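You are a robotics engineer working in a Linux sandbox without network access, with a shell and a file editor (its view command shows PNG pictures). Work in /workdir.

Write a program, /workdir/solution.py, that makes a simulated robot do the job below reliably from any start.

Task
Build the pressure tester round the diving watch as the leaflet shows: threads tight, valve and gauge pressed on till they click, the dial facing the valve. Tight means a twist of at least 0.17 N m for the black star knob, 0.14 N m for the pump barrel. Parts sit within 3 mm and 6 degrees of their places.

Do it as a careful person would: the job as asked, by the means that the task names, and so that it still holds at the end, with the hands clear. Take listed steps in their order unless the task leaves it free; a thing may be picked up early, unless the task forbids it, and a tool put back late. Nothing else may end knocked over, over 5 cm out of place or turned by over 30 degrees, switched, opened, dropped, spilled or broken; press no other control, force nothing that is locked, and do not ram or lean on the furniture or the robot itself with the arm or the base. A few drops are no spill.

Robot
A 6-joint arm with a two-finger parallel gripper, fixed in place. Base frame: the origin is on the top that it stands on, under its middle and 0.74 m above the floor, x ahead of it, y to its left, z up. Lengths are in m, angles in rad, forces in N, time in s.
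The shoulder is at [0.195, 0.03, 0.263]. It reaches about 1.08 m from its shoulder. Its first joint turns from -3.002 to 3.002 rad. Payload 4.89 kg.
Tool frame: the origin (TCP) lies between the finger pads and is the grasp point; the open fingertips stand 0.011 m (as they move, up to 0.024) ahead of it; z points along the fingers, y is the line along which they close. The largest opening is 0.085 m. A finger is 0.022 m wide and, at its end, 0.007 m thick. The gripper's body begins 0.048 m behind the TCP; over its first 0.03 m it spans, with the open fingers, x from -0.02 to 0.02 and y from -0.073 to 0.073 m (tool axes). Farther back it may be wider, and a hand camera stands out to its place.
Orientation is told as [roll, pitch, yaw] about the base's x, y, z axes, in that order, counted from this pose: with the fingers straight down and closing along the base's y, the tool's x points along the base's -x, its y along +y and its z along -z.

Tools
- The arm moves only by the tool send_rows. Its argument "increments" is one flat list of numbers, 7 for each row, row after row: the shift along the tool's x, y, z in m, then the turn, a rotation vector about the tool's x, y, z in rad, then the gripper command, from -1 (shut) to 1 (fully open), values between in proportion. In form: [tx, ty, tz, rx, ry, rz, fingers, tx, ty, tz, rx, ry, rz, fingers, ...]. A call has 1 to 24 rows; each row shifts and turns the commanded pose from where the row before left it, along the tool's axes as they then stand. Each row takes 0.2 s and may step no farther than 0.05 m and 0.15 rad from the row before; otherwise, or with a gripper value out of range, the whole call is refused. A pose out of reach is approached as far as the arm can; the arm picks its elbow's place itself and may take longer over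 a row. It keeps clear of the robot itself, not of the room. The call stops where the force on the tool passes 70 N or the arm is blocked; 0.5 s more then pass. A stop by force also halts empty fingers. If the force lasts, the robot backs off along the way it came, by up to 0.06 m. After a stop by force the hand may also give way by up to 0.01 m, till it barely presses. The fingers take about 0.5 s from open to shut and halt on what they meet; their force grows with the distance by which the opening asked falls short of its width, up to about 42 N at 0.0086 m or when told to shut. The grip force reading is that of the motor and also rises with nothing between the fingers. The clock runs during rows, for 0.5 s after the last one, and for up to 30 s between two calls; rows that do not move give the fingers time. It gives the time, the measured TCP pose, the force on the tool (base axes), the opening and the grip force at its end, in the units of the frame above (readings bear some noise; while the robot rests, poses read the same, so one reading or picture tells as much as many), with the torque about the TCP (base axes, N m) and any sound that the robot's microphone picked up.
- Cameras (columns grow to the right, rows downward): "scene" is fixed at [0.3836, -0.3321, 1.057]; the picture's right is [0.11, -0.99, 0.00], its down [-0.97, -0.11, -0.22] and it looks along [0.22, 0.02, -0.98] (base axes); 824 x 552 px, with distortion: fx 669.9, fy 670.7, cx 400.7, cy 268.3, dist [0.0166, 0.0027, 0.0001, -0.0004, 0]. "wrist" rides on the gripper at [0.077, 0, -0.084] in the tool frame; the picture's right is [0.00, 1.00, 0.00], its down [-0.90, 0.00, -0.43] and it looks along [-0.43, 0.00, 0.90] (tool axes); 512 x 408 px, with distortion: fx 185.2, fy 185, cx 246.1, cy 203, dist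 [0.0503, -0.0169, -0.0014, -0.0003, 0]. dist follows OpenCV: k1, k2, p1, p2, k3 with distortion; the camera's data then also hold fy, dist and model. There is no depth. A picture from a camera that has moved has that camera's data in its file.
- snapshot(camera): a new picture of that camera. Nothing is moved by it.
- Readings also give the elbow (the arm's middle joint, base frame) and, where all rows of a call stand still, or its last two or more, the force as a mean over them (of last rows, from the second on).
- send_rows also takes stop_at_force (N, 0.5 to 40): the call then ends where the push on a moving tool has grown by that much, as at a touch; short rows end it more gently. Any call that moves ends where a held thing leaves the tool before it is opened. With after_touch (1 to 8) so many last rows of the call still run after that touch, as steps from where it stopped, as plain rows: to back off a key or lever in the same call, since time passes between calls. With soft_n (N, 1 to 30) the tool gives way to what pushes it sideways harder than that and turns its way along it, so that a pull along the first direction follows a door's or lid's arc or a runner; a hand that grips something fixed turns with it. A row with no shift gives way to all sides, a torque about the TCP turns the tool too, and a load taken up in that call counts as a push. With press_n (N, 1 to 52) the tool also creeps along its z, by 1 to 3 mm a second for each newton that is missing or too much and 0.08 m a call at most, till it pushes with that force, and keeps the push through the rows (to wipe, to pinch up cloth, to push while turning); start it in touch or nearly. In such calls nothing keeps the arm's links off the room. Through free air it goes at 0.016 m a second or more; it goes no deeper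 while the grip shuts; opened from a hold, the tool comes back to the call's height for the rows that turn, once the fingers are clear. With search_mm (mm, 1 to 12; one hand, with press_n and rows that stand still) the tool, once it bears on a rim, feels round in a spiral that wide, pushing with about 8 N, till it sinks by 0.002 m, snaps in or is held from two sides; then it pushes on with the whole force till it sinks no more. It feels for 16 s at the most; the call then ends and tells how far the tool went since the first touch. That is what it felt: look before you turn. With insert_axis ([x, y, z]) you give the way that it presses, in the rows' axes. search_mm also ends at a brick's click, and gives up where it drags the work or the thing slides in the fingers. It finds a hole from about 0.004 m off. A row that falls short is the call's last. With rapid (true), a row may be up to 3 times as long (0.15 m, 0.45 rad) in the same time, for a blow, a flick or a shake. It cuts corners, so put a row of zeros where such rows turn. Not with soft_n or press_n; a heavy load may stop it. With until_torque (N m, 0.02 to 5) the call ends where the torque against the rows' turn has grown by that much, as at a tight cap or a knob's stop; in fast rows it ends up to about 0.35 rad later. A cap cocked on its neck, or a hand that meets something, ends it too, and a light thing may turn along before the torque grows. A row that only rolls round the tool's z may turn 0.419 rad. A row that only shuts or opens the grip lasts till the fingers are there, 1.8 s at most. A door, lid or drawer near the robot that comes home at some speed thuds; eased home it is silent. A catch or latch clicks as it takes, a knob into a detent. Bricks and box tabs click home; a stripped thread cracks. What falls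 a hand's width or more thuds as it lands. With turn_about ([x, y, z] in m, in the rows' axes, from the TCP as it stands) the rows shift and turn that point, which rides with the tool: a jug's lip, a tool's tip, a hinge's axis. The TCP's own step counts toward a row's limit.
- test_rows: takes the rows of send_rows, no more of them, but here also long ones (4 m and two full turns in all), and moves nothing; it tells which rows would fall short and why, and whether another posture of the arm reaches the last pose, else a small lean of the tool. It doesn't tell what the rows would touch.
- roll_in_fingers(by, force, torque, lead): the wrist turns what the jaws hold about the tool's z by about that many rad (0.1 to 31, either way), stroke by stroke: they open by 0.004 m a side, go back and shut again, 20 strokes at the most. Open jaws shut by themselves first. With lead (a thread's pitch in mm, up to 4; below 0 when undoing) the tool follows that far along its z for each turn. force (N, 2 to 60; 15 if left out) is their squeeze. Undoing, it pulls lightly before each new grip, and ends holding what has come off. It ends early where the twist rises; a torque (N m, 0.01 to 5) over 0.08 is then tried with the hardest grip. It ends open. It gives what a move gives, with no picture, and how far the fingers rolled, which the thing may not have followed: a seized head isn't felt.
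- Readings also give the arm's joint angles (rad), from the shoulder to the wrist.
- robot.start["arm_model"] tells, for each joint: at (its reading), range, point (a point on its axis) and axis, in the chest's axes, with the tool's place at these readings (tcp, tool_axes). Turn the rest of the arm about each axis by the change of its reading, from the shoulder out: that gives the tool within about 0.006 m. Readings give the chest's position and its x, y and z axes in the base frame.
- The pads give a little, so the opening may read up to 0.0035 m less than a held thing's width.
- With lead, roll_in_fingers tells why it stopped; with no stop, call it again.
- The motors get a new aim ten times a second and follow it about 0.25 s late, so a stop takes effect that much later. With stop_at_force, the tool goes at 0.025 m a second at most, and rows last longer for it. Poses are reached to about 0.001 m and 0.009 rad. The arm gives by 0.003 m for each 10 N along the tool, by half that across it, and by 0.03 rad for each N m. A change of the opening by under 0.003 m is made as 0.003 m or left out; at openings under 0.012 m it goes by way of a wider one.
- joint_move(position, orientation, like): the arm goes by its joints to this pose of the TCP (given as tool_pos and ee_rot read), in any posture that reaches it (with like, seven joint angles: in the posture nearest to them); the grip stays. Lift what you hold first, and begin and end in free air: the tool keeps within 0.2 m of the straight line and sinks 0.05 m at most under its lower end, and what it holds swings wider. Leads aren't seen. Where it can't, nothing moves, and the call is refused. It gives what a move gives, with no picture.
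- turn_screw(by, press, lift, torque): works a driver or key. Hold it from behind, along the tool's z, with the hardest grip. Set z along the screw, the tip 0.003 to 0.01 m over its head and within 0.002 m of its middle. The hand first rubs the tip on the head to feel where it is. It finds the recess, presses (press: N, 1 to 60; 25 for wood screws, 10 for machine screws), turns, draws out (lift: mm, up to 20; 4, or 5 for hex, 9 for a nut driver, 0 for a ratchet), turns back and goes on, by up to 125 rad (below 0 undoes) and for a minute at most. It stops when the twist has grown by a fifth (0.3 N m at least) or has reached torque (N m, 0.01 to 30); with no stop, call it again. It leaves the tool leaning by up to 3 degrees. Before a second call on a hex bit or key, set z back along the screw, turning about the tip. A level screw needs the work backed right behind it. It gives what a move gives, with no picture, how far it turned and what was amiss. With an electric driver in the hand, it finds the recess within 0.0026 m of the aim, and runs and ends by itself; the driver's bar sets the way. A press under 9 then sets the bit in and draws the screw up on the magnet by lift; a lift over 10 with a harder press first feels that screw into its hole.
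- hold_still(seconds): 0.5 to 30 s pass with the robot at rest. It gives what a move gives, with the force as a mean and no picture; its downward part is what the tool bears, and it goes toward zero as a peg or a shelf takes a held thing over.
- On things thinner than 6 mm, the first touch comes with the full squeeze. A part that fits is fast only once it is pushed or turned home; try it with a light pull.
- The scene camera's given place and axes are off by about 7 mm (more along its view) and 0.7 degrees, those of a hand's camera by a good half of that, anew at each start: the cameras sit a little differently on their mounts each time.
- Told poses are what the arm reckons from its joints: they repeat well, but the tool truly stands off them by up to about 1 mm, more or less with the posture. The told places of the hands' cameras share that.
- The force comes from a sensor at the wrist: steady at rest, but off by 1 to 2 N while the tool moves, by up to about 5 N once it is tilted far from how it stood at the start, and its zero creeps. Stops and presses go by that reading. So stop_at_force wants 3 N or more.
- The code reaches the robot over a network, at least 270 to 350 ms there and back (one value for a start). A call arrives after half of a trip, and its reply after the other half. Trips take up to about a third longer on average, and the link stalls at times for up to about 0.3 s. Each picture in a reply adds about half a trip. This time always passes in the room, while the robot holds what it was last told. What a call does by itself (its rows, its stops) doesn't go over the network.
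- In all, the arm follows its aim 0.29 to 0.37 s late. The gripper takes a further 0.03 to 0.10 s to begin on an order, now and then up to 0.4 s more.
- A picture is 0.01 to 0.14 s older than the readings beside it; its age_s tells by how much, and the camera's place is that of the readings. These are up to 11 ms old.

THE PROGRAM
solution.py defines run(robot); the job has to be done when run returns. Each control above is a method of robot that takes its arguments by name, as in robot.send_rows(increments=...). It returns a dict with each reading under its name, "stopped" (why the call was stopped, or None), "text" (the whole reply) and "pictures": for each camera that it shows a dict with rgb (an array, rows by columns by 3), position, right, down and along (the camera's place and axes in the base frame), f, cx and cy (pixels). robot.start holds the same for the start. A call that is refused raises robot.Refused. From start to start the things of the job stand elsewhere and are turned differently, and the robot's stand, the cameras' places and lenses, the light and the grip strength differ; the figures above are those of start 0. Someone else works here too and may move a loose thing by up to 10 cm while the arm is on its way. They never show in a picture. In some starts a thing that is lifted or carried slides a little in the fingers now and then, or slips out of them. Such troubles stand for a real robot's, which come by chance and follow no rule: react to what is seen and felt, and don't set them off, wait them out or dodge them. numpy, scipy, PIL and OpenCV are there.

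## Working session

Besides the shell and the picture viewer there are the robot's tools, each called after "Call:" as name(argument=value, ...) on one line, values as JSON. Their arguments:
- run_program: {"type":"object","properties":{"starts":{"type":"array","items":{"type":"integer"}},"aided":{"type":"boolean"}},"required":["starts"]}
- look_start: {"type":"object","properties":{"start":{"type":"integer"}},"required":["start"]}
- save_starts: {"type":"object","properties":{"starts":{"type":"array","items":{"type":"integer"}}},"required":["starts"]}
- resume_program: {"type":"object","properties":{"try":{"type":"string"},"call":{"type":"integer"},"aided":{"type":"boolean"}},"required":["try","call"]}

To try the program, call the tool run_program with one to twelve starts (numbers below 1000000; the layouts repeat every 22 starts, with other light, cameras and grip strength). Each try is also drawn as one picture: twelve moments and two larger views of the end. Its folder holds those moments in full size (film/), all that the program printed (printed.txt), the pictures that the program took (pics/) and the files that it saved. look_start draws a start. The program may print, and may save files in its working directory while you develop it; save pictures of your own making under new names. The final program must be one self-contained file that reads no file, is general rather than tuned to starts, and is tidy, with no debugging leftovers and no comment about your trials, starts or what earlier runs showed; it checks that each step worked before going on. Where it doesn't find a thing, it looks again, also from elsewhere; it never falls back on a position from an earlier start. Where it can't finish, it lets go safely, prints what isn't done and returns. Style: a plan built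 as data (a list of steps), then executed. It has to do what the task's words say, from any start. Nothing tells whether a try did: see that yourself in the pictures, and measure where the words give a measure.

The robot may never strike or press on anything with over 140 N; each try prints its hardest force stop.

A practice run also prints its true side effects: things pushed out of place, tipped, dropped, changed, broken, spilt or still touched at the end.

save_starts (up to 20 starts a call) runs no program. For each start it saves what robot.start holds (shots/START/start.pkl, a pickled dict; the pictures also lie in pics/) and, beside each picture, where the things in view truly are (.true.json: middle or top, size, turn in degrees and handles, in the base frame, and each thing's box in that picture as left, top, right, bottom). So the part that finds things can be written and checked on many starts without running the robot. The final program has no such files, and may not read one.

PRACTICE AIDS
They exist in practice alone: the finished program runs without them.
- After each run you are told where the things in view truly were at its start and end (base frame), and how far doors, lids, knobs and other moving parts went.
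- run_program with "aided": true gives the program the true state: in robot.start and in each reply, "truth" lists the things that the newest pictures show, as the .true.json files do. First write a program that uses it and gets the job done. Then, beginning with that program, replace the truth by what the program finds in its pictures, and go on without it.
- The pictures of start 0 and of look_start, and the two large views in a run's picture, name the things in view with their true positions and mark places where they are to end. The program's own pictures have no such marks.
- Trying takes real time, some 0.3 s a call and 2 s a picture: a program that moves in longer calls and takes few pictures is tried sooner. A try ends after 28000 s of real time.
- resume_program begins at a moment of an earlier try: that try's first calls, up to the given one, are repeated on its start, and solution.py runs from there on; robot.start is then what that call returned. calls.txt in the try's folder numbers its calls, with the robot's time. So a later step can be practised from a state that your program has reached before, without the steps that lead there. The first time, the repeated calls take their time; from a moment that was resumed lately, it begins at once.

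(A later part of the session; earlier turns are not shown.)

```bash
cd /workdir; cat src/40_view.py src/45_search.py
```

```text
# ---------------------------------------------------------------- pictures

# Shades of each colour: log(red / green), log(blue / green) and log brightness, then the spread of each.
SHADES = [(MAT, -.14, -.18, .1, .02, .02, .25), (MAT, -.13, -.19, -.4, .03, .03, .3),
          (WOOD, .17, -.27, .1, .025, .035, .25), (WOOD, .2, -.32, -.5, .04, .06, .35),
          (NOTHING, -.06, -.21, 0, .035, .02, .3), (NOTHING, .02, -.235, 0, .035, .022, .3),
          (NOTHING, .09, -.255, 0, .035, .025, .3),
          (BLUE, -.19, .23, -.15, .06, .05, .25), (BLUE, -.16, .13, -.7, .06, .07, .3), (BLUE, -.1, .13, .15, .04, .04, .15),
          (BLACK, .02, -.01, -.95, .045, .05, .3), (BLACK, .02, 0, -.45, .03, .035, .2),
          (BLACK, .09, -.12, -.65, .04, .05, .2), (BLACK, -.05, -.08, -.65, .035, .04, .2),
          (METAL, .01, 0, .25, .03, .035, .3), (METAL, .02, -.03, -.3, .06, .06, .3),
          (BRASS, .22, -.64, -.25, .08, .08, .35), (BRASS, .1, -.45, .2, .05, .11, .25), (BRASS, .03, -.15, .5, .03, .1, .1),
          (RED, .85, -.1, -.45, .14, .07, .35), (RED, .55, -.12, -.3, .15, .06, .4),
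          (ORANGE, .61, -.38, -.2, .05, .04, .25), (ORANGE, .6, -.37, -.9, .08, .07, .3),
          (GLASS, -.19, -.13, -.1, .025, .025, .2), (GLASS, -.1, -.125, -.1, .035, .028, .2),
          (GLASS, -.02, -.145, -.1, .035, .028, .2), (GLASS, .06, -.18, -.1, .035, .025, .2),
          (GLASS, -.13, -.055, .07, .025, .03, .14), (GLASS, -.075, -.04, .07, .025, .03, .14),
          (GLASS, -.03, -.085, .05, .03, .025, .14),
          (RIM, -.135, -.096, 0, .025, .022, .15), (RIM, -.054, -.04, .1, .035, .03, .2),
          (RIM, -.01, -.105, 0, .035, .022, .15), (RIM, .07, -.155, 0, .028, .022, .15),
          (DIAL, -.13, .15, -.5, .07, .07, .35), (DIAL, -.03, .04, .1, .04, .04, .35),
          (STEEL, -.03, -.02, -.2, .12, .14, .35),
          (WHITE, .03, -.04, .4, .03, .04, .25), (WHITE, .04, -.08, -.05, .05, .05, .25)]
SHADE_LOW, SHADE_STEP, SHADE_COUNT = np.array([-.6, -1.1, -2]), np.array([.02, .02, .1]), (90, 90, 28)
MAT_COLOUR = np.array([0.85, 1, 0.81])
WHITE_LEVEL = 25000


@lru_cache(None)
def likeness_table():
    """For every shade, how well it fits each colour: from -1 to 1, stored as 0 to 200."""
    axes = [low + step * (np.arange(count) + 0.5) for low, step, count in zip(SHADE_LOW, SHADE_STEP, SHADE_COUNT)]
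    density, count = np.zeros((len(COLOURS) + 1,) + SHADE_COUNT, np.float32), np.zeros(len(COLOURS) + 1, np.float32)
    for colour, *numbers in SHADES:
        bells = [np.exp(-0.5 * ((axis - mean) / width) ** 2) / width for axis, mean, width in zip(axes, numbers, numbers[3:])]
        density[colour] += np.einsum("i,j,k->ijk", *bells)
        count[colour] += 1
    density = density.reshape(len(count), -1).T / count
    share = np.full(len(count), 0.03, np.float32)
    share[[MAT, WOOD, NOTHING, RIM]] = 0.12, 0.12, 0.12, 0
    odds = np.log((density[:, :-1] + 1) / (density @ share + 1.5)[:, None])
    return np.round(np.clip(odds, -2, 2) * 50 + 100).astype(np.uint8)


def shade_index(samples):
    logs = np.log(samples.astype(np.float32) / WHITE_LEVEL + 0.15)
    shades = (logs[..., 0] - logs[..., 1], logs[..., 2] - logs[..., 1], logs.mean(-1))
    return np.ravel_multi_index([((s - low) / step).astype(int) for s, low, step in zip(shades, SHADE_LOW, SHADE_STEP)],
                                SHADE_COUNT, mode="clip")


def likeness(samples, colours):
    return likeness_table()[shade_index(samples), colours] / 100 - 1


@dataclass(eq=False)
class Camera:
    """What is learnt about a camera: how far its told place is ahead of its mount, how it sits, and the mat's colour in it."""
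    ahead: float = 0
    error: np.ndarray = field(default_factory=frame)
    mat: tuple = (140, 165, 135)


class View:
    """A picture, freed of distortion and colour cast, and the pose from which it was taken."""

    def __init__(self, picture, camera, tool=None, opening=WIDEST, held=Solid()):
        self.camera, self.tool, self.opening, self.held = camera, tool, opening, held
        self.focal, self.middle = picture["f"], np.array([picture["cx"], picture["cy"]])
        lens = np.array([[self.focal, 0, self.middle[0]], [0, picture["fy"], self.middle[1]], [0, 0, 1]])
        ideal = np.array([[self.focal, 0, self.middle[0]], [0, self.focal, self.middle[1]], [0, 0, 1]])
        self.size = picture["rgb"].shape[1::-1]
        maps = cv2.initUndistortRectifyMap(lens, np.array(picture["dist"], float), None, ideal, self.size, cv2.CV_32FC1)
        self.filled = ((maps[0] > 1) & (maps[0] < self.size[0] - 2) & (maps[1] > 1) & (maps[1] < self.size[1] - 2))[::2, ::2]
        image = cv2.GaussianBlur(picture["rgb"].astype(np.float32), (0, 0), 0.6)
        some = image[::3, ::3].reshape(-1, 3)
        green = some[(some[:, 1] > 1.07 * some[:, [0, 2]].max(1)) & (some[:, 1] > 90)]
        if len(green) > 0.03 * len(some):
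            camera.mat = np.median(green, 0)
        image = cv2.remap(image, *maps, cv2.INTER_CUBIC) * (WHITE_LEVEL * MAT_COLOUR / camera.mat)
        self.image = np.clip(image, 0, 65535).astype(np.uint16)
        axes = np.stack([picture["right"], picture["down"], picture["along"]], 1)
        self.told = frame(Rotation.from_matrix(axes).as_matrix(), picture["position"]) @ shift(-Z * camera.ahead)
        self.depths = {}

    @property
    def pose(self):
        return self.told @ self.camera.error

    @property
    def eye(self):
        return self.pose[:3, 3]

    def project(self, points):
        """The pixels and depths of points."""
        local = (points - self.eye) @ self.pose[:3, :3]
        return self.focal * local[..., :2] / np.maximum(local[..., 2:], 1e-3) + self.middle, local[..., 2]

    def rays(self, pixels):
        flat = (pixels - self.middle) / self.focal
        return np.concatenate([flat, np.ones_like(flat[..., :1])], -1) @ self.pose[:3, :3].T

    def grid(self):
        """Every second pixel."""
        return np.stack(np.meshgrid(*map(np.arange, self.filled.shape[::-1])), -1) * 2 + 0.5

    def free_depths(self):
        """How far the camera sees, at the grid's pixels, before the robot or what it holds gets in the way."""
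        key = (self.held, tuple(np.round(self.camera.error[:3, 3] / MM)))
        if key not in self.depths:
            robot = ROBOT_PLATE if self.tool is None else ROBOT_PLATE + (gripper(self.opening) + self.held).at(self.tool)
            depths = np.where(self.filled, np.minimum(robot.cast(self.eye, self.rays(self.grid()))[0], 9), 0)
            self.depths = {key: ndimage.minimum_filter(depths, 3, mode="constant")}
        return self.depths[key]

    def free_depth(self, pixels):
        index = np.clip(pixels // 2, 0, np.array(self.filled.shape[::-1]) - 1).astype(int)
        return self.free_depths()[index[..., 1], index[..., 0]]

    def sees(self, points):
        pixels, depth = self.project(points)
        return (depth > 0.02) & (depth < self.free_depth(pixels))

    def sample(self, pixels):
        return cv2.remap(self.image, pixels.astype(np.float32), None, cv2.INTER_LINEAR).astype(np.float32)


# ---------------------------------------------------------------- fitting shapes to pictures

@dataclass
class Match:
    """How the edges of a shape lie against those in a picture."""
    points: np.ndarray
    pieces: np.ndarray
    slopes: np.ndarray
    offsets: np.ndarray
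    weights: np.ndarray
    clear: np.ndarray


def match_edges(view, solid, pose, reach, others=Solid()):
    """Looks for the solid's edges in the picture, up to reach pixels from where they are expected."""
    eye = spot(inverse(pose), view.eye)
    points, ways, pieces = solid.outline(eye, solid.spacing)
    seen = view.sees(apply(pose, points))
    points, ways, pieces = points[seen], ways[seen], pieces[seen]
    around = others.between(view.eye, pose[:3, 3], solid.extent).at(inverse(pose))
    scene = solid + around[around.colours != GLASS]
    seen = scene[scene.colours != GLASS].cast(eye, points - eye)[0] > 1 - 0.8 * MM / norm(points - eye)
    points, ways, pieces = points[seen], ways[seen], pieces[seen]
    if not len(points):
        return None
    to_camera = inverse(view.pose) @ pose
    local, ways = apply(to_camera, points), ways @ to_camera[:3, :3].T
    flat = local[:, :2] / local[:, 2:]
    ahead = ways[:, :2] - flat * ways[:, 2:]
    across = unit(ahead)[:, ::-1] * (1, -1)
    slopes = np.hstack([across, -(across * flat).sum(1, keepdims=True)]) * view.focal / local[:, 2:]
    steps = np.arange(-2 * reach - 3, 2 * reach + 4) / 2
    pixels = (view.focal * flat + view.middle)[:, None] + steps[:, None] * across[:, None]
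    profile = sum(view.sample(pixels + side * unit(ahead)[:, None]) for side in (-1, 0, 1)) / 3

    change = (profile[:, 2:] - profile[:, :-2]) / WHITE_LEVEL
    grey = change.mean(-1, keepdims=True)
    contrast = norm(grey + (change - grey) * np.where(np.isin(solid.colours[pieces], (GLASS, RIM)), 4, 2)[:, None, None])
    before, here, after = contrast[:, 1:-3], contrast[:, 2:-2], contrast[:, 3:-1]

    beside = view.rays(pixels[:, 2 * reach + 3 + np.array([-2, 2])]) @ pose[:3, :3]
    first, second = solid.colour_of(solid.cast(eye, beside)[1]).T
    agreement = 1
    for own, other, side in ((first, second, profile[:, :-6]), (second, first, profile[:, 6:])):
        fits = np.where((own == NOTHING)[:, None], 0.4 - 0.6 * likeness(side, other[:, None]), likeness(side, own[:, None]))
        agreement = agreement * np.clip(0.65 + 0.55 * fits, 0.15, 1)

    strength = np.where((here > before) & (here >= after), here ** 2 / (here ** 2 + 0.06 ** 2), 0) * agreement
    steps = steps[3:-3]
    best = np.arange(len(points)), (strength * here ** 0.3 * np.exp(-0.7 * (steps / reach) ** 2)).argmax(1)
    offsets = steps[best[1]] + 0.25 * (after - before)[best] / np.maximum((2 * here - before - after)[best], 1e-6)
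    clear = np.minimum(norm(ahead) * 1.5, 1) * np.where(first == second, 0.25, 1)
    return Match(points, pieces, slopes, np.where(strength[best] > 0, offsets, 0), strength[best] * clear, clear)


def spread_of(shift_mm, turn_deg):
    """The information matrix for a pose that is known to so much along and about its axes."""
    return np.diag(np.concatenate([np.broadcast_to(shift_mm, 3) * MM, np.broadcast_to(turn_deg, 3) * DEG]) ** -2.0)


LOOSE = spread_of(5, 8)
MOUNT = spread_of(4, 0.5)


def fit(views, solid, pose, reaches=(5, 4, 3, 2, 2), known=LOOSE, others=Solid(), camera=None):
    """The pose at which the solid's edges fit the pictures best. A camera's mount is corrected with it."""
    prior = pose
    for reach in reaches:
        rows, offsets, weights = [np.zeros((0, 12))], [np.zeros(0)], [np.zeros(0)]
        for view in views:
            match = match_edges(view, solid, pose, reach, others)
            if match:
                to_camera = inverse(view.pose) @ pose
                own = match.slopes @ to_camera[:3, :3]
                mount = -np.hstack([match.slopes, np.cross(apply(to_camera, match.points), match.slopes)])
                rows.append(np.hstack([own, np.cross(match.points, own), mount * (view.camera is camera)]))
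                offsets.append(match.offsets)
                weights.append(match.weights)
        rows, offsets, weights = np.concatenate(rows), np.concatenate(offsets), np.concatenate(weights)
        held = block_diag(known, MOUNT)
        pull = -held @ np.concatenate([to_step(inverse(prior) @ pose), to_step(camera.error if camera else np.eye(4))])
        step = np.zeros(12)
        for width in np.array([1.5, 0.9, 0.6, 0.45]) * reach:
            trust = weights / (1 + ((offsets - rows @ step) / width) ** 2) ** 2
            step = np.linalg.solve((rows.T * trust) @ rows + held, rows.T @ (trust * offsets) + pull)
        pose = pose @ from_step(step[:6])
        if camera:
            camera.error = camera.error @ from_step(step[6:])
    return pose


def edge_score(views, solid, pose, others=Solid()):
    """The share of the solid's edges that the pictures show where they should be."""
    matches = [match for match in (match_edges(view, solid, pose, 2, others) for view in views) if match]
    found = sum((match.weights * np.exp(-match.offsets ** 2)).sum() for match in matches)
    return found / (sum(match.clear.sum() for match in matches) + 5)


def colour_score(views, solid, pose, others=Solid()):
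    """How well the pictures show the solid's colours inside its outline, and others just outside: -1 to 1."""
    placed, inside, outside = solid.at(pose), [], []
    for view in views:
        pixels = view.project(apply(pose, solid.edges(solid.spacing)[0]))[0]
        low, high = np.maximum(pixels.min(0) - 5, 0), np.minimum(pixels.max(0) + 5, view.size)
        if np.any(high - low < 8):
            continue
        stride = max(1, np.sqrt(np.prod(high - low)) / 45)
        grid = np.stack(np.meshgrid(*[np.arange(a, b, stride) for a, b in zip(low, high)]), -1)
        rays = view.rays(grid)
        depth, piece = placed.cast(view.eye, rays)
        if np.all(piece == NOTHING):
            continue
        gap, nearest = ndimage.distance_transform_edt(piece == NOTHING, return_indices=True)
        around = others.between(view.eye, pose[:3, 3], solid.extent)
        cover = np.minimum(around[around.colours != GLASS].cast(view.eye, rays)[0], view.free_depth(grid))
        seen = depth[tuple(nearest)] < cover + 2 * MM
        fits = likeness(view.sample(grid), solid.colours[piece[tuple(nearest)]])
        inside.extend(fits[seen & (gap == 0)])
        outside.extend(-fits[seen & (gap * stride > 1.5) & (gap <= max(1.5, 4 / stride))])
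    return 0.65 * np.sum(inside) / (len(inside) + 20) + 0.35 * np.sum(outside) / (len(outside) + 20)


def score(views, solid, pose, others=Solid()):
    return (edge_score(views, solid, pose, others) + colour_score(views, solid, pose, others)) / 2
# ---------------------------------------------------------------- searching the pictures

MOST_POSES = 300000


class Volume:
    """A block of space in which each cell knows how well the pictures show it in each colour."""

    def __init__(self, views, origin, low, high, grain, masked=Solid()):
        self.views, self.grain = views, grain
        self.corner = origin @ shift(low)
        self.shape = tuple(np.ceil((np.array(high) - low) / grain).astype(int)[::-1] + 1)
        self.shades = [shade_index(view.image).astype(np.int32) for view in views]
        self.planes = [self.warps(view, masked) for view in views]
        self.known = {}

    def warps(self, view, masked):
        """For each level of cells: the map from cells to pixels, and how well the camera sees each cell."""
        to_camera = (inverse(view.pose) @ self.corner)[:3] * ([self.grain] * 3 + [1])
        to_pixels = np.array([[view.focal, 0, view.middle[0]], [0, view.focal, view.middle[1]], [0, 0, 1]]) @ to_camera
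        depth = to_camera[2, 0] * np.arange(self.shape[2]) + to_camera[2, 1] * np.arange(self.shape[1])[:, None]
        hidden = masked.cast(view.eye, view.rays(view.grid()))[1] != NOTHING
        depths, planes = np.where(ndimage.binary_dilation(hidden), 0, view.free_depths()), []
        for level in range(self.shape[0]):
            warp = np.stack([to_pixels[:, 0], to_pixels[:, 1], to_pixels[:, 2] * level + to_pixels[:, 3]], 1)
            free = self.warped(depths, np.diag([0.5, 0.5, 1]) @ warp)
            away = depth + warp[2, 2]
            sharpness = np.where((away > 0.02) & (away < free), np.minimum(view.focal / away, 1500) ** 2 / 1e4, 0)
            planes.append((warp, sharpness.astype(np.uint8)))
        return planes

    def warped(self, image, warp):
        return cv2.warpPerspective(image, warp, self.shape[:0:-1], flags=cv2.INTER_LINEAR | cv2.WARP_INVERSE_MAP)

    def places(self, colour):
        """The middles of the lowest level's cells that have a colour."""
        return apply(self.corner, np.argwhere(self.cells(colour)[:1] > 30)[:, ::-1] * self.grain)

    def cells(self, colour):
        if colour not in self.known:
            total, count = np.zeros((2,) + self.shape, np.float32)
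            for shades, planes in zip(self.shades, self.planes):
                image = np.take(likeness_table()[:, colour], shades) / np.float32(100) - 1
                for level, (warp, seen) in enumerate(planes):
                    total[level] += self.warped(image, warp) * seen
                    count[level] += seen
            self.known[colour] = np.round(100 * total / (count + 5)).astype(np.int8)
        return self.known[colour]


@lru_cache(None)
def patterns(kind):
    """For each way that a kind of thing may lie: its pose, and points on it and round it with colours and weights."""
    found, random = [], np.random.default_rng(0)
    for up in kind.ups:
        pose = swing(up, Z) @ shift(-kind.solid.middle)
        pose = shift(-Z * kind.solid.at(pose).bounds()[0][:, 2].min()) @ pose
        solid = kind.solid.at(pose)
        reach = np.abs(solid.bounds())[..., :2].max() + 2.5 * kind.grain
        grid = np.stack(np.meshgrid(*[np.linspace(-reach, reach, 48)] * 2, solid.middle[2:]), -1)[:, :, 0]
        points, colours = [], []
        for way in -tilts(Z, 25)[::-2]:
            depth, piece = solid.cast(grid - way, np.broadcast_to(way, grid.shape))
            hit = piece != NOTHING
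            points.extend(grid[hit] + (depth[hit, None] - 1) * way)
            colours.extend(solid.colours[piece[hit]])
        gap, nearest = ndimage.distance_transform_edt(~hit, return_indices=True)
        rim = np.abs(gap * 2 * reach / 47 - 1.6 * kind.grain) < 0.6 * kind.grain
        points, colours = np.array(points)[np.not_equal(colours, STEEL)], np.array(colours)[np.not_equal(colours, STEEL)]
        on, off = random.permutation(len(points))[:90], random.permutation(rim.sum())[:45]
        anchor = np.argmax([np.sum(colours[norm(points - point) < 1.5 * kind.grain] == colour) * np.mean(colours == colour)
                            for point, colour in zip(points[on], colours[on])])
        on[[0, anchor]] = on[[anchor, 0]]
        halo = (grid + Z * (1 - depth[tuple(nearest)])[..., None])[rim][off]
        weights = np.bincount(colours[on])[colours[on]] ** -0.35
        found.append((pose, np.vstack([points[on], halo]), np.append(colours[on], solid.colours[piece[tuple(nearest)]][rim][off]),
                      np.append(0.65 * weights / weights.sum(), np.full(len(off), -0.35 / len(off)))))
    return found


def matches(volume, kind, allowed, more_floors=()):
    """The rough poses in which a kind of thing suits the colours in a volume, and how well.

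    Boards are sought more widely, since parts may cover them and their neighbours look like them.
    """
    found, shape, is_board = [], np.array(volume.shape[::-1]), kind.solid.colours[0] == WOOD
    ways_to_lie = list(itertools.product(patterns(kind), kind.floors + more_floors))
    for (pose, points, colours, weights), floor in ways_to_lie:
        angles = round_about(1 if kind.folds != 1 and abs(pose[2, 2]) > 0.99 else kind.turns)
        pose, points = shift(Z * floor * MM) @ pose, points + Z * (floor * MM - volume.corner[2, 3])
        offsets = np.round(apply(turn(Z, angles), points) / volume.grain).astype(int)
        offsets[..., 2] = np.clip(offsets[..., 2], 0, shape[2] - 1)
        level = volume.cells(colours[0])[offsets[0, 0, 2]]
        anchors = np.argwhere(ndimage.maximum_filter(level, 13 if is_board else 1) > 0)[:, ::-1]
        turned = np.repeat(np.arange(len(angles)), len(anchors))
        places = (anchors - offsets[:, :1, :2]).reshape(-1, 2)
        total = np.zeros(len(places))
        for number, (colour, weight) in enumerate(zip(colours, weights)):
            x, y = np.clip(places + offsets[turned, number, :2], 0, shape[:2] - 1).T
            total += volume.cells(colour)[offsets[0, number, 2], y, x] * (weight / 100)
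            if number in (5, 15, 40):
                keep = total > (-0.25 if number < 40 else 0) * weights[:number + 1].sum()
                places, turned, total = places[keep], turned[keep], total[keep]
        best = np.argsort(-total)[:min(np.sum(total > 0), MOST_POSES if is_board else 3000)]
        table = volume.corner @ shift(-Z * volume.corner[2, 3])
        poses = table @ shift(np.pad(places[best] * volume.grain, ((0, 0), (0, 1)))) @ turn(Z, angles)[turned[best]] @ pose
        keep = np.flatnonzero(allowed(poses, floor) if allowed else np.ones(len(poses)))[:MOST_POSES // len(ways_to_lie)]
        found.append((total[best][keep], poses[keep]))
    return [np.concatenate(column) for column in zip(*found)]


def likeliest(kind, totals, poses, count):
    """The best of the poses that differ from each other."""
    best = []
    while len(best) < count and len(totals):
        best.append(poses[totals.argmax()])
        keep = ~alike(kind, poses, best[-1])
        totals, poses = totals[keep], poses[keep]
    return best


def guesses(volume, kind, count, allowed=None):
    return likeliest(kind, *matches(volume, kind, allowed), count)


def centre(kind, poses):
    return spot(poses, kind.solid.middle)


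def alike(kind, poses, pose, angle=35 * DEG):
    """Whether poses are much the same as a pose."""
    near = norm(centre(kind, poses) - centre(kind, pose)) < 8 * kind.solid.spacing
    near &= poses[..., :3, 2] @ pose[:3, 2] > np.cos(angle)
    return near & (poses[..., :3, 0] @ pose[:3, 0] > np.cos(angle)) if kind.folds == 1 else near


def best_views(views, point, count, radius=0.02):
    """The views that show the space round a point largest."""
    probes = point + radius * np.vstack([np.zeros(3), X, -X, Y, -Y])
    merit = [view.sees(probes).mean() ** 2 * view.focal / norm(point - view.eye) for view in views]
    return [views[i] for i in np.argsort(merit)[::-1][:count] if merit[i] > 0]


def refine(views, kind, pose, others=Solid(), reaches=None):
    """A rough pose made exact, with its score."""
    known = spread_of((15, 15, 0.5), (0.1, 0.1, 8)) if kind.ups is UPRIGHT else LOOSE
    centred = kind.solid.centred
    reaches = reaches or (10, 7) * (kind.name == cylinder.name) + (5, 3, 2, 2)
    results = []
    for angle in (0, np.pi / kind.folds) if kind.folds > 1 else (0,):
        start = pose @ turn(Z, angle) @ shift(kind.solid.middle)
        fitted = fit(views, centred, start, reaches, known, others)
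        results.append((score(views, centred, fitted, others) + kind.faintness, fitted @ shift(-kind.solid.middle)))
    return max(results, key=lambda result: result[0])
```

```bash
cd /workdir; cat src/55_bench.py src/30_parts.py
```

```text
# ---------------------------------------------------------------- the bench and what lies on it
# The bench's frame stands at the middle of the leaflet's foot; its y points to the wall.

TABLE = block(MAT, (-2000, 2000), (-2000, 2000), (-50, 0))
LEAFLET_AND_PROP = union([LEAFLET, block(WHITE, (-211, 211), (0, 303), (-60, 0)).at(turn(X, 60 * DEG)),
                          block(WHITE, (-211, 211), (90, 200), (0, 150))])
SURROUNDINGS = union([block(WHITE, (-2000, 2000), (205, 300), (0, 1500)),
                      block(WHITE, (470, 2000), (-10, 205), (0, 270)), block(WHITE, (-2000, -540), (-10, 205), (0, 270)),
                      block(WHITE, (600, 2000), (-570, 0), (0, 120))])
UNSEEN_ROOM = union([tube(WHITE, 3000, 0, 190, bore=200), tube(WHITE, 3000, 0, 265, bore=250)])
UNSEEN_PARTS = tube(WHITE, 3000, 0, ABOVE_ALL / MM)
WORK_AREA = (-0.5, -0.53, 0.002), (0.44, 0.13, 0.115)
BOARD_AREAS = {seal_board: (-0.224, -0.18), pump_board: (0.224, -0.18), knob_board: (0, -0.115), gear_board: (0.464, -0.18)}
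PARTS = (ring, stand, watch, cylinder, lip_seal, lid, knob, knob, knob, valve, gauge, barrel, plunger)

GOOD, SURE = 0.45, 0.55
ON_THE_TABLE = spread_of((5, 5, 0.3), (0.05, 0.05, 2))
AS_RECKONED = spread_of(1, 0.3)
AS_SHIFTED = spread_of((5, 5, 1), (0.3, 0.3, 3))
AS_SEATED = spread_of(0.2, 0.15)


@dataclass(eq=False)
class Thing:
    """A thing on the bench, its pose None while unknown. Once it is built in, seat is its pose on the tester's base."""
    kind: Kind
    pose: np.ndarray = None
    seat: np.ndarray = None
    last_seen: np.ndarray = None
    missed_at: list = field(default_factory=list)
    put_at: list = field(default_factory=list)
    failed_grips: list = field(default_factory=list)

    @property
    def solid(self):
        return self.kind.solid.at(self.pose)

    @property
    def centre(self):
        return centre(self.kind, self.pose)

    def lose(self):
        self.last_seen, self.pose, self.seat = self.centre, None, None


def best_of(results):
    return max(results, key=lambda result: result[0], default=(-1, None))


def solids_of(things):
    return union(thing.solid for thing in things if thing.pose is not None)


class Bench:
    """Where everything is, and the looking that finds it out."""

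    def __init__(self, robot, arm):
        self.robot, self.arm = robot, arm
        picture = robot.start["pictures"]["wrist"]
        self.camera = Camera(max(0, (picture["position"][2] - (arm.pose @ CAMERA_MOUNT)[2, 3]) / picture["along"][2]))
        self.base, self.gears = Thing(base), Solid()
        self.boards = [Thing(kind) for kind in BOARD_AREAS]
        self.parts = [Thing(kind) for kind in PARTS]
        self.frame, self.room = None, Solid()
        self.held = None
        self.surveys = 0

    def solids(self, *without):
        return solids_of(thing for thing in [self.base] + self.boards + self.parts if thing not in without)

    def world(self, *without):
        return TABLE + self.room + self.gears + self.solids(*without)

    def built(self):
        return [thing for thing in self.parts if thing.seat is not None]

    def has_built(self, kind):
        return any(thing.kind is kind for thing in self.built())

    def loose(self):
        return [thing for thing in self.parts if thing.seat is None and thing is not self.held]

    def tester(self):
        return union([BASE] + [thing.kind.solid.at(thing.seat) for thing in self.built()])

    def deck(self):
        """The middle of the chamber's top, as far as that is built."""
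        tester = self.tester()
        wide = ~tester.boxes & (tester.sizes[:, 0] > 0.016) & (tester.poses[:, 2, 2] > 0.9)
        return spot(self.base.pose, Z * tester[wide].bounds()[1][:, 2].max())

    def place_base(self, pose):
        self.base.pose = shift(pose[:3, 3] * (1, 1, 0)) @ turn(Z, heading(pose))
        for thing in self.built():
            thing.pose = self.base.pose @ thing.seat

    def build_in(self, thing, pose):
        thing.pose, thing.seat = pose, inverse(self.base.pose) @ pose

    def is_in_chamber(self, point):
        return norm(point[..., :2] - self.base.pose[:2, 3]) < 0.06

    def looks(self, kind, pose):
        """The sort of thing that a part looks like in a pose."""
        return LOOKS_IN_PLACE.get(kind, kind) if norm((centre(kind, pose) - self.base.pose[:3, 3])[:2]) < 0.015 else kind

    def free_spots(self, thing, near):
        """Poses on bare mat or wood within easy reach, well away from each other, from all things and from the bench's edge."""
        grid = np.stack(np.meshgrid(np.arange(-0.4, 0.4, 0.01), np.arange(-0.45, -0.08, 0.01), [0]), -1).reshape(-1, 3)
        points, world = apply(self.frame, grid), ROBOT_PLATE + self.room + self.gears + self.solids(thing)
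        is_slab = world.boxes & (world.bounds()[1][:, 2] < 0.011)
        off_wood = Solid(world.poses, world.sizes + Z, world.boxes, world.colours)[is_slab].distance(points, 0.12)
        points[:, 2] = 0.008 * (off_wood < 0)
        room = np.minimum(world[~is_slab].distance(points + Z * 0.004, 0.12), 1.5 * np.abs(off_wood))
        costs = (0.1 / np.maximum(room, 1e-3) + 20 * (norm(points - SHOULDER * X) - 0.55) ** 2 + norm(points - near)
                 + 8 * np.maximum(0, -0.3 - grid[:, 1]) + sum(0.5 * (norm(points - used) < 0.05) for used in thing.put_at))
        spots = []
        for _ in range(4):
            spots.append(shift(points[np.argmin(costs)]))
            costs[norm(points - spots[-1][:3, 3]) < 0.08] = np.inf
        return spots

    def set_down(self, thing, pose):
        """A part's pose, with its lowest point drawn toward the ground if it is next to that."""
        points, world = apply(pose, thing.kind.solid.skin(3 * MM)), self.world(thing)
        gap = world[world.boxes].cast(points[points[:, 2].argmin()] + Z * 0.004, -Z[None])[0][0] - 0.004
        return shift(-Z * 0.75 * gap) @ pose if abs(gap) < 0.0035 and thing.kind is not ring else pose

    # ------------------------------------------------------------ taking pictures

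    def snapshot(self):
        picture = self.robot.snapshot(camera="wrist")["pictures"]["wrist"]
        view = View(picture, self.camera, opening=self.arm.opening, held=self.arm.held)
        view.tool = view.told @ inverse(CAMERA_MOUNT)
        self.arm.agree_with(view.tool)
        return view

    def views_of(self, point, radius, subject=None, unseen=Solid()):
        """Yields close views of the space round a point, from ever new sides."""
        arm, world, others = self.arm, self.world() + unseen, self.solids(subject)
        arm.open_wide(world)
        options = itertools.product(round_about(12), np.array([0, 20, -20, 40]) * DEG, (0.05, 0.08, 0.12, 0.17, 0.23))
        yaw, lean, away = np.array(list(options)).T
        poses = shift(point) @ turn(Z, yaw) @ turn(Y, lean) @ DOWN @ shift(np.outer(away + radius, (0.2, 0, -1)) - 0.025 * X)
        joints = joints_for(poses)
        usable = arm_room(joints, world) > 0.012
        usable[usable] = room_for(arm.points(), poses[usable], world, 0.03) > 0.018
        poses, joints, eyes = poses[usable], joints[usable], (poses[usable] @ CAMERA_MOUNT)[:, :3, 3]
        probes = point + 0.7 * radius * np.vstack([Z, X, -X, Y, -Y])
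        depth = others[others.colours != GLASS].cast(eyes[:, None], probes - eyes[:, None])[0]
        costs = 8 * away[usable] + 0.5 * np.abs(lean[usable]) + 2 * np.mean(depth < 1 - radius / norm(eyes - point)[:, None], 1)
        for _ in range(min(len(costs), 12)):
            best = np.argmin(costs + 0.15 * norm((joints - arm.joints) * (3, 3, 3, 1, 1, 0.7)))
            costs[best] = np.inf
            try:
                travel(arm, poses[best], world)
            except NoWay:
                continue
            yield self.snapshot()
            costs += 3 * np.maximum(0, 1 - angle_between(eyes - point, eyes[best] - point) / (50 * DEG))

    def look_at(self, point, count, radius, subject=None, unseen=Solid()):
        return list(itertools.islice(self.views_of(point, radius, subject, unseen), count))

    # ------------------------------------------------------------ the tester, the leaflet and the boards

    def spot_base(self):
        """The base's rough pose, from the fixed camera. If the arm hides it, the arm swings aside."""
        for swing_by in (0, 0.5, -1):
            if swing_by:
                raised = self.arm.pose @ shift(-Z * max(0, 0.36 - self.arm.pose[2, 3]))
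                travel(self.arm, turn(Z, swing_by) @ raised, TABLE + UNSEEN_PARTS)
            view = View(self.robot.snapshot(camera="scene")["pictures"]["scene"], Camera())
            hidden = arm_shape(self.arm.joints)
            volume = Volume([view], np.eye(4), (-0.3, -1.2, 0.002), (1.3, 1, 0.04), base.grain, hidden)
            quality, pose = best_of(refine([view], base, pose, hidden) for pose in guesses(volume, base, 4))
            if quality > GOOD:
                return pose
        raise Trouble("the tester's base was not found")

    def find_base(self, reach):
        """Finds the base within reach of its supposed place, and corrects the hand camera's mount on it."""
        point, height = self.base.centre, self.tester().bounds()[1][:, 2].max() / MM
        unseen = UNSEEN_PARTS + tube(WHITE, reach / MM + 100, 0, height).at(shift(point * (1, 1, 0)))
        views = self.look_at(spot(self.base.pose, Z * 0.06), 5, 0.05, self.base, unseen)
        volume = Volume(views, shift(point * (1, 1, 0)), (-0.3, -0.3, 0.002), (0.3, 0.3, 0.04), base.grain)
        poses = guesses(volume, base, 4) + [self.base.pose]
        quality, pose = best_of(refine(views, base, pose, reaches=(10, 8, 6, 4, 3)) for pose in poses)
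        self.calibrate(views, pose)
        if score(views, self.tester(), self.base.pose) < GOOD:
            raise Trouble("the tester's base was not found")
        return views

    def calibrate(self, views, pose):
        for reaches in ((8, 6, 4, 3), (3, 2, 2)):
            pose = fit(views, self.tester(), pose, reaches, ON_THE_TABLE, camera=self.camera)
        self.place_base(pose)

    def find_leaflet(self, views):
        """Says whether the leaflet is found. It stands behind the base, on the side of the wooden boards, and faces it."""
        middle = self.base.pose[:3, 3]
        volume = Volume(views, shift(middle), (-0.7, -0.7, 0.006), (0.7, 0.7, 0.1), leaflet.grain)
        wood = volume.places(WOOD) - middle
        behind = unit(wood[norm(wood) < 0.3].sum(0))

        def faces_base(poses, _):
            x, y, _ = spot(inverse(poses), middle).T
            return (np.abs(x) < 0.15) & (np.abs(y + 0.26) < 0.13) & (poses[:, :3, 1] @ behind > 0.1)

        poses = [pose @ shift(X * x) for pose in guesses(volume, leaflet, 2, faces_base) for x in (-0.05, 0, 0.05)]
        quality, pose = best_of(refine(views, leaflet, pose, reaches=(12, 8, 5, 3, 2)) for pose in poses)
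        if quality > 0.4:
            self.frame, self.room = pose, (LEAFLET_AND_PROP + SURROUNDINGS).at(pose)
        return quality > 0.4

    def find_boards(self, views):
        volume = Volume(views, self.frame, (-0.58, -0.55, 0.008), (0.68, 0.09, 0.008), 0.008)
        for board in self.boards:
            def in_its_area(poses, _):
                local = inverse(self.frame) @ poses
                return (norm(local[:, :2, 3] - BOARD_AREAS[board.kind]) < 0.14) & (local[:, 0, 0] > 0.6)

            poses = guesses(volume, board.kind, 4, in_its_area)
            board.pose = best_of(refine(views, board.kind, pose, reaches=(8, 5, 3, 2)) for pose in poses)[1]
            if board.kind is gear_board and board.pose is not None:
                self.gears = GEARS.at(board.pose)

    def get_bearings(self):
        """Finds the base, the leaflet and with it the bench's frame, and then all the rest."""
        self.place_base(self.spot_base())
        self.room = UNSEEN_ROOM.at(self.base.pose)
        views = self.find_base(0.04)
        for _ in range(3):
            if self.find_leaflet(views):
                return self.survey(views)
            views += self.look_at(spot(self.base.pose, Z * 0.1), 4, 0.15)
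        raise Trouble("the leaflet was not found")

    def sight(self, host, view):
        """Renews the tester's place from a picture, and returns the pose in which that shows one of its parts."""
        tester, around = self.tester(), self.solids(self.base, *self.built())
        poses = [fit([view], tester, self.base.pose, reaches, known, around)
                 for reaches, known in (((4, 3, 2, 2), AS_RECKONED), ((10, 7, 5, 3, 2, 2), AS_SHIFTED))]
        quality, pose = best_of((edge_score([view], tester, pose, around) - toll, pose) for pose, toll in zip(poses, (0, 0.05)))
        if quality < 0.25:
            raise Moved("the tester is not where it was")
        self.place_base(pose)
        if host is self.base:
            return pose
        others = self.solids(host).at(pose @ inverse(self.base.pose))
        return fit([view], host.kind.solid, pose @ host.seat, (2, 2), AS_SEATED, others)

    # ------------------------------------------------------------ the loose parts

    def survey(self, views=()):
        """Looks over the whole bench, from other places each time, and finds the boards and the loose parts."""
        views, offset = list(views), 0.04 * np.sin(2 * self.surveys)
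        self.surveys += 1
        columns = [[(x + offset, y + offset / 2, 0) for y in (-0.39, -0.22, -0.06)[::(-1) ** number]]
                   for number, x in enumerate(np.linspace(-0.35, 0.33, 5))]
        for point in apply(self.frame, np.concatenate(columns)):
            views += self.look_at(point, 1, 0.09, unseen=UNSEEN_PARTS)
        self.calibrate(views, self.base.pose)
        self.find_leaflet(views)
        self.find_boards(views)
        for thing in self.loose():
            thing.pose = None
        doubts = self.find_parts(views)
        for thing in self.loose():
            for point in doubts.get(thing.kind, [])[:3]:
                if thing.pose is None:
                    closer = self.look_at(point, 2, 0.09, unseen=UNSEEN_PARTS)
                    quality, pose = self.search(closer + best_views(views, point, 2), thing, point, 0.025)
                    thing.pose = pose if quality > GOOD else None
        return views

    def is_vacant(self, kind, pose):
        taken = solids_of([self.base] + self.parts)
        return np.mean(taken.distance(apply(pose, kind.solid.skin(8 * MM)), 0.005) < 0.001) < 0.3

    def candidates(self, volume, kind, count, taken, wanted, decks=()):
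        """Rough poses for a part whose centre lies where it is wanted: the likeliest of all, and of the upright ones."""
        def is_possible(poses, floor):
            centres = centre(kind, poses)
            on_plate = BASE[:1].at(self.base.pose).distance(centres * (1, 1, 0) + Z * 0.01, 0.01) < 0
            on_floor = self.is_in_chamber(centres) if floor in decks else on_plate == (floor == PLATE_TOP)
            return wanted(centres) & on_floor & (taken.distance(centres, 0.01) > 0.001)

        totals, poses = matches(volume, kind, is_possible, decks)
        is_upright = poses[:, 2, 2] > 0.9
        return likeliest(kind, totals, poses, count) + likeliest(kind, totals[is_upright], poses[is_upright], 2)

    def find_parts(self, views):
        """Finds loose parts, the plainest first. Returns the likeliest places of those that stay in doubt."""
        tried, doubts = {kind: [] for kind in PARTS}, {}
        for least, plate in ((0.65, 1), (SURE, 1), (SURE, 1), (0.5, 0)):
            masked = LEAFLET.at(self.frame) + self.gears + solids_of(self.parts) + self.base.solid[1 - plate:]
            volume, others, results = Volume(views, self.frame, *WORK_AREA, 4 * MM, masked), self.solids(), []
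            for kind in dict.fromkeys(thing.kind for thing in self.loose() if thing.pose is None):
                barred = np.array([point for quality, point in tried[kind] if quality < 0.4]).reshape(-1, 3)
                missed = [point for thing in self.parts if thing.kind is kind for point in thing.missed_at]

                def is_new(centres):
                    return np.all(norm((centres[:, None] - barred)[..., :2]) > 0.006, 1)

                sort = kind if plate else kind.tumbled
                for pose in self.candidates(volume, sort, 4 * PARTS.count(kind), masked + self.base.solid, is_new):
                    quality, exact = refine(best_views(views, centre(kind, pose), 4), kind, pose, others)
                    quality -= 0.1 * sum(norm(point - centre(kind, exact)) < 0.02 for point in missed)
                    tried[kind].append((quality, centre(kind, pose)))
                    results.append((quality, kind, exact))
            for quality, kind, pose in sorted(results, key=lambda result: -result[0]):
                thing = next((thing for thing in self.loose() if thing.kind is kind and thing.pose is None), None)
                if thing and quality > least and self.is_vacant(kind, pose):
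                    thing.pose = pose
        for kind, places in tried.items():
            for _, point in sorted(places, key=lambda place: -place[0]):
                known = doubts.setdefault(kind, []) + [thing.centre for thing in self.parts if thing.pose is not None]
                if all(norm((point - other)[:2]) > 0.02 for other in known):
                    doubts[kind].append(point)
        return doubts

    def search(self, views, thing, point, reach, is_tumbled=False):
        """The best score and pose for a part within reach of a point. It may lie on the chamber, or lean on that."""
        kind, others, deck = thing.kind, self.solids(thing), self.deck()
        levels = deck[2] / MM + np.arange(24, -41, -8)
        decks = tuple(levels[levels > PLATE_TOP + 4]) * bool(norm((point - deck)[:2]) < reach + 0.06)
        half, top = reach + kind.solid.centred.extent + 0.015, 2 * kind.solid.centred.extent + max(decks + (25,)) * MM
        volume = Volume(views, shift(point * (1, 1, 0)), (-half, -half, 0.001), (half, half, top), 0.75 * kind.grain)
        twins = solids_of(other for other in self.parts if other.kind is kind and other is not thing)

        def is_wanted(centres):
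            return (norm((centres - point)[:, :2]) < reach) & (twins.distance(centres, 0.01) > 0.005)

        poses = self.candidates(volume, kind.tumbled if is_tumbled else kind, 12 if is_tumbled else 6, others, is_wanted, decks)
        poses += [thing.pose] * (thing.pose is not None) + [self.base.pose @ shift(Z * 0.03)] * (kind is cylinder and bool(decks))
        return best_of(refine(best_views(views, centre(kind, pose), 4), self.looks(kind, pose), pose, others) for pose in poses)

    def look_round(self, thing):
        """Looks for a part that has fallen or been moved, round the place where it was last seen."""
        point, thing.last_seen = thing.last_seen * (1, 1, 0), None
        views = self.look_at(point + Z * 0.02, 4, 0.1, thing, UNSEEN_PARTS)
        if norm((point - self.deck())[:2]) < 0.12:
            views += self.look_at(self.deck(), 2, 0.06, thing, UNSEEN_PARTS)
            self.calibrate(views, self.base.pose)
        quality, pose = self.search(views, thing, point, 0.13, True)
        if quality > 0.5 and self.is_vacant(thing.kind, pose):
            thing.pose = pose

    def locate(self, thing):
        """Takes a close look at a loose part, and returns the views. If it is gone, it is looked for near and far."""
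        for attempt in range(4):
            if attempt == 2:
                thing.last_seen = self.deck()
            if thing.pose is None and thing.last_seen is not None:
                self.look_round(thing)
            if thing.pose is None:
                self.survey()
            if thing.pose is not None:
                point, views = thing.centre, []
                for view in self.views_of(point, thing.kind.solid.centred.extent / 2, thing):
                    views.append(view)
                    if len(views) == 3 or len(views) == 1 and self.search(views, thing, point, 0.03)[0] < 0.3:
                        break
                quality, pose = self.search(views, thing, point, 0.03)
                if len(views) == 3 and (quality < SURE or norm(centre(thing.kind, pose) - point) > 0.015):
                    reach = 0.02 + thing.kind.solid.centred.extent
                    quality, pose = best_of([(quality, pose), self.search(views, thing, point, reach, True)])
                if quality > GOOD:
                    thing.pose = self.set_down(thing, pose)
                    return views
                thing.missed_at.append(point)
                thing.pose, thing.last_seen = None, None if attempt else point
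        raise Trouble(f"the {thing.kind.name} was not found")
# ---------------------------------------------------------------- the things' shapes
# A part's z is the axis along which it goes on, and its origin is the middle of its lower end.

ROD_CIRCLE, ROD_ANGLES = 46, np.array([90, 210, 330]) * DEG
PLATE_TOP, STUD_X, VALVE_Y = 22, 98.1, -25.7

BASE = union([block(BLUE, (-64, 124.5), (-61.3, 56.5), (1, 22)),
              tube(METAL, 25.1, 22, 31, bore=4.2), tube(BLACK, 4.2, 22, 22.5),
              tube(METAL, 11.8, 22, 25.4, x=STUD_X), tube(METAL, 5, 25.4, 33.4, x=STUD_X),
              copies(tube(STEEL, 2.7, 22, 133, x=ROD_CIRCLE) + tube(METAL, 4.8, 22, 25.6, x=ROD_CIRCLE), ROD_ANGLES)])
RING = tube(BLACK, 30, 1.5, 3.5, bore=25.2)
STAND = union([tube(BLACK, 4, 0, 9), tube(BLACK, 8.6, 9, 12), tube(BLACK, 6, 12, 33), tube(BLACK, 18, 33, 38.3)])
WATCH = union([tube(METAL, 14.2, 0, 3.5), tube(METAL, 16.7, 3.5, 10), tube(BLACK, 16.7, 10, 12.8, bore=13.9),
               tube(DIAL, 13.9, 10, 12.5), block(METAL, (-1.8, 1.8), (-20, -16.5), (4.7, 8.3)),
               copies(union([block(METAL, (13, 20), (8.5, 10.7), (3.5, 8)), block(METAL, (13, 20), (-10.7, -8.5), (3.5, 8)),
                             block(METAL, (18.3, 19.7), (-8.5, 8.5), (4, 5.4))]), (0, np.pi))])
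CYLINDER = tube(GLASS, 29.5, 0, 79.5, bore=26.5) + tube(RIM, 29.5, 79.5, 80, bore=26.5)
LIP_SEAL = tube(ORANGE, 24.3, 0, 5.8, bore=19.9) + tube(ORANGE, 29.9, 5.8, 12, bore=19.9)
LID = union([tube(METAL, 34, 0, 9), tube(METAL, 11.9, 9, 25), tube(BRASS, 3.5, 25, 34),
             tube(BRASS, 5.4, 9, 12, y=VALVE_Y), tube(BRASS, 2.9, 12, 19.5, y=VALVE_Y),
             copies(block(METAL, (28, ROD_CIRCLE - 3), (-10.1, 10.1), (0, 9))
                    + tube(METAL, 10.1, 0, 9, bore=2.9, x=ROD_CIRCLE), ROD_ANGLES)])
KNOB = union([tube(BRASS, 7, 0, 6, bore=2.8), tube(BLACK, 10.8, 6, 16.2, bore=3),
              copies(tube(BLACK, 4.2, 6, 16.2, x=8.3), round_about(6))])
VALVE = tube(BRASS, 5.7, 0, 14) + tube(RED, 6.6, 14, 24.5)
GAUGE = tube(BRASS, 7.8, 0, 21, bore=4.5) + union([tube(BLACK, 24.8, -9, 7.5), tube(METAL, 24.8, 7.5, 9.5, bore=22),
                                                   tube(WHITE, 22, 7.5, 9)]).at(shift(43.9 * MM * Z) @ turn(X, np.pi / 2))
BARREL = union([tube(BRASS, 11.7, 0, 13, bore=5), tube(BRASS, 10.9, 13, 77.7, bore=8.5), tube(BRASS, 12.7, 77.7, 92, bore=8.5)])
PLUNGER = union([tube(WHITE, 7.5, 0, 12.5), tube(WHITE, 6, 12.5, 17), tube(STEEL, 2.9, 17, 62.7), tube(BLACK, 6.9, 62.7, 68),
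                 tube(BLACK, 9.1, 68, 75.8), tube(RED, 13.9, 75.8, 87), tube(RED, 11.4, 87, 90)])

SEAL_BOARD = union([block(WOOD, (-96, 96), (-139.7, 139.7), (0, 8)), tube(WOOD, 18, 8, 15, bore=15, x=-53.5, y=-5.5),
                    tube(WOOD, 8.2, 8, 19, bore=4.5, x=41.5, y=-11.3)]
                   + [block(WOOD, (-96, -18), (y - 3, y + 3), (8, 16)) for y in (-82.8, -107)])
PUMP_BOARD = union([block(WOOD, (-96, 96), (-139.7, 139.7), (0, 8)), tube(WOOD, 17, 8, 17.5, x=-12.2, y=-80),
                    tube(WOOD, 11, 8, 44, bore=8.5, x=46.5, y=96.5)]
                   + [tube(WOOD, 3.2, 8, 17, x=x, y=y) for x, y in ((-55, 25), (-55.5, 103), (58, 10))])
KNOB_BOARD = block(WOOD, (-90, 90), (-29.7, 29.7), (0, 8))
GEAR_BOARD = block(WOOD, (-88, 88), (-139, 139), (0, 8))
GEARS = union([block(BRASS, (18, 84), (-130, 130), (8, 62))]
              + [tube(BRASS, radius, 8, 45, x=-47, y=y) + tube(BRASS, 8, 45, 62, x=-47, y=y)
                 for y, radius in ((-98, 32), (-18, 23), (48, 18), (102, 17))])
LEAFLET = block(WHITE, (-211, 211), (0, 303), (-4, 0)).at(turn(X, 60 * DEG))
LEAFLET_FOOT = (block(WHITE, (-210, 210), (3, 96), (-1, 0)) + block(BLUE, (67, 174), (14, 82), (0, 0.4))).at(turn(X, 60 * DEG))


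def tilts(direction, *degrees):
    """A direction, and others all round it at the given angles."""
    rings = [turn(Z, round_about(int(round(np.sin(angle * DEG) * 24)))) @ turn(Y, angle * DEG) for angle in degrees]
    return np.concatenate([swing(Z, direction) @ ring for ring in [np.eye(4)[None]] + rings])[:, :3, 2]


ANY_WAY_UP = turn(Y, np.arange(0, 181, 15) * DEG)[:, :3, 2]
UPRIGHT = Z[None]


@dataclass(eq=False)
class Kind:
    """A sort of thing: its shape, which of its directions may point up, and the heights on which it may rest."""
    name: str
    solid: Solid
    ups: np.ndarray
    folds: int = 0
    floors: tuple = (0, 8, PLATE_TOP)
    turns: int = 24
    grain: float = 4 * MM
    faintness: float = 0

    @cached_property
    def tumbled(self):
        """The same sort of thing, lying any way up."""
        if self.folds == 1:
            return replace(self, ups=np.vstack([tilts(Z, 16, 32, 50, 70, 90), tilts(-Z, 16, 32, 50, 70)]))
        return replace(self, ups=ANY_WAY_UP[:7] if self in (ring, cylinder) else ANY_WAY_UP)


base = Kind("tester base", BASE, UPRIGHT, 1, (0,), 48, 8 * MM)
leaflet = Kind("leaflet", LEAFLET_FOOT, UPRIGHT, 1, (0,), 90, 12 * MM)
seal_board = Kind("seal board", SEAL_BOARD, UPRIGHT, 1, (0,), 72, 8 * MM)
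pump_board = Kind("pump board", PUMP_BOARD, UPRIGHT, 1, (0,), 72, 8 * MM)
knob_board = Kind("knob board", KNOB_BOARD, UPRIGHT, 1, (0,), 72, 8 * MM)
gear_board = Kind("gear board", GEAR_BOARD, UPRIGHT, 1, (0,), 72, 8 * MM)
ring = Kind("black seal ring", RING, ANY_WAY_UP[:3], floors=(0, 8, 16, PLATE_TOP, 24))
stand = Kind("watch stand", STAND, ANY_WAY_UP)
watch = Kind("diving watch", WATCH, np.vstack([tilts(Z, 16, 32), tilts(-Z, 20)]), 1)
cylinder = Kind("clear cylinder", CYLINDER, ANY_WAY_UP[[0, 1, 5, 6]], faintness=0.1)
lip_seal = Kind("orange lip seal", LIP_SEAL, ANY_WAY_UP[[0, 1, 2, 10, 11, 12]])
lid = Kind("chamber lid", LID, tilts(Z, 14), 1, turns=36)
knob = Kind("black star knob", KNOB, ANY_WAY_UP, 6)
valve = Kind("red bleed valve", VALVE, ANY_WAY_UP)
gauge = Kind("pressure gauge", GAUGE, np.vstack([tilts(Y, 16), tilts(-Y, 16), tilts(Z, 16), [X, -X]]), 1)
barrel = Kind("pump barrel", BARREL, ANY_WAY_UP[[0, 5, 6, 7, 12]], turns=36)
plunger = Kind("pump plunger", PLUNGER, ANY_WAY_UP[[0, 5, 6, 7, 12]], turns=36, faintness=0.06)

# Once in place, the ring is mirrored in the boss, and of the cylinder only the rim stands out against the base.
LOOKS_IN_PLACE = {ring: replace(ring, solid=tube(BLACK, 30, 1.5, 3.5)),
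                  cylinder: replace(cylinder, solid=tube(RIM, 29.5, 79.5, 80), faintness=0.25)}
```

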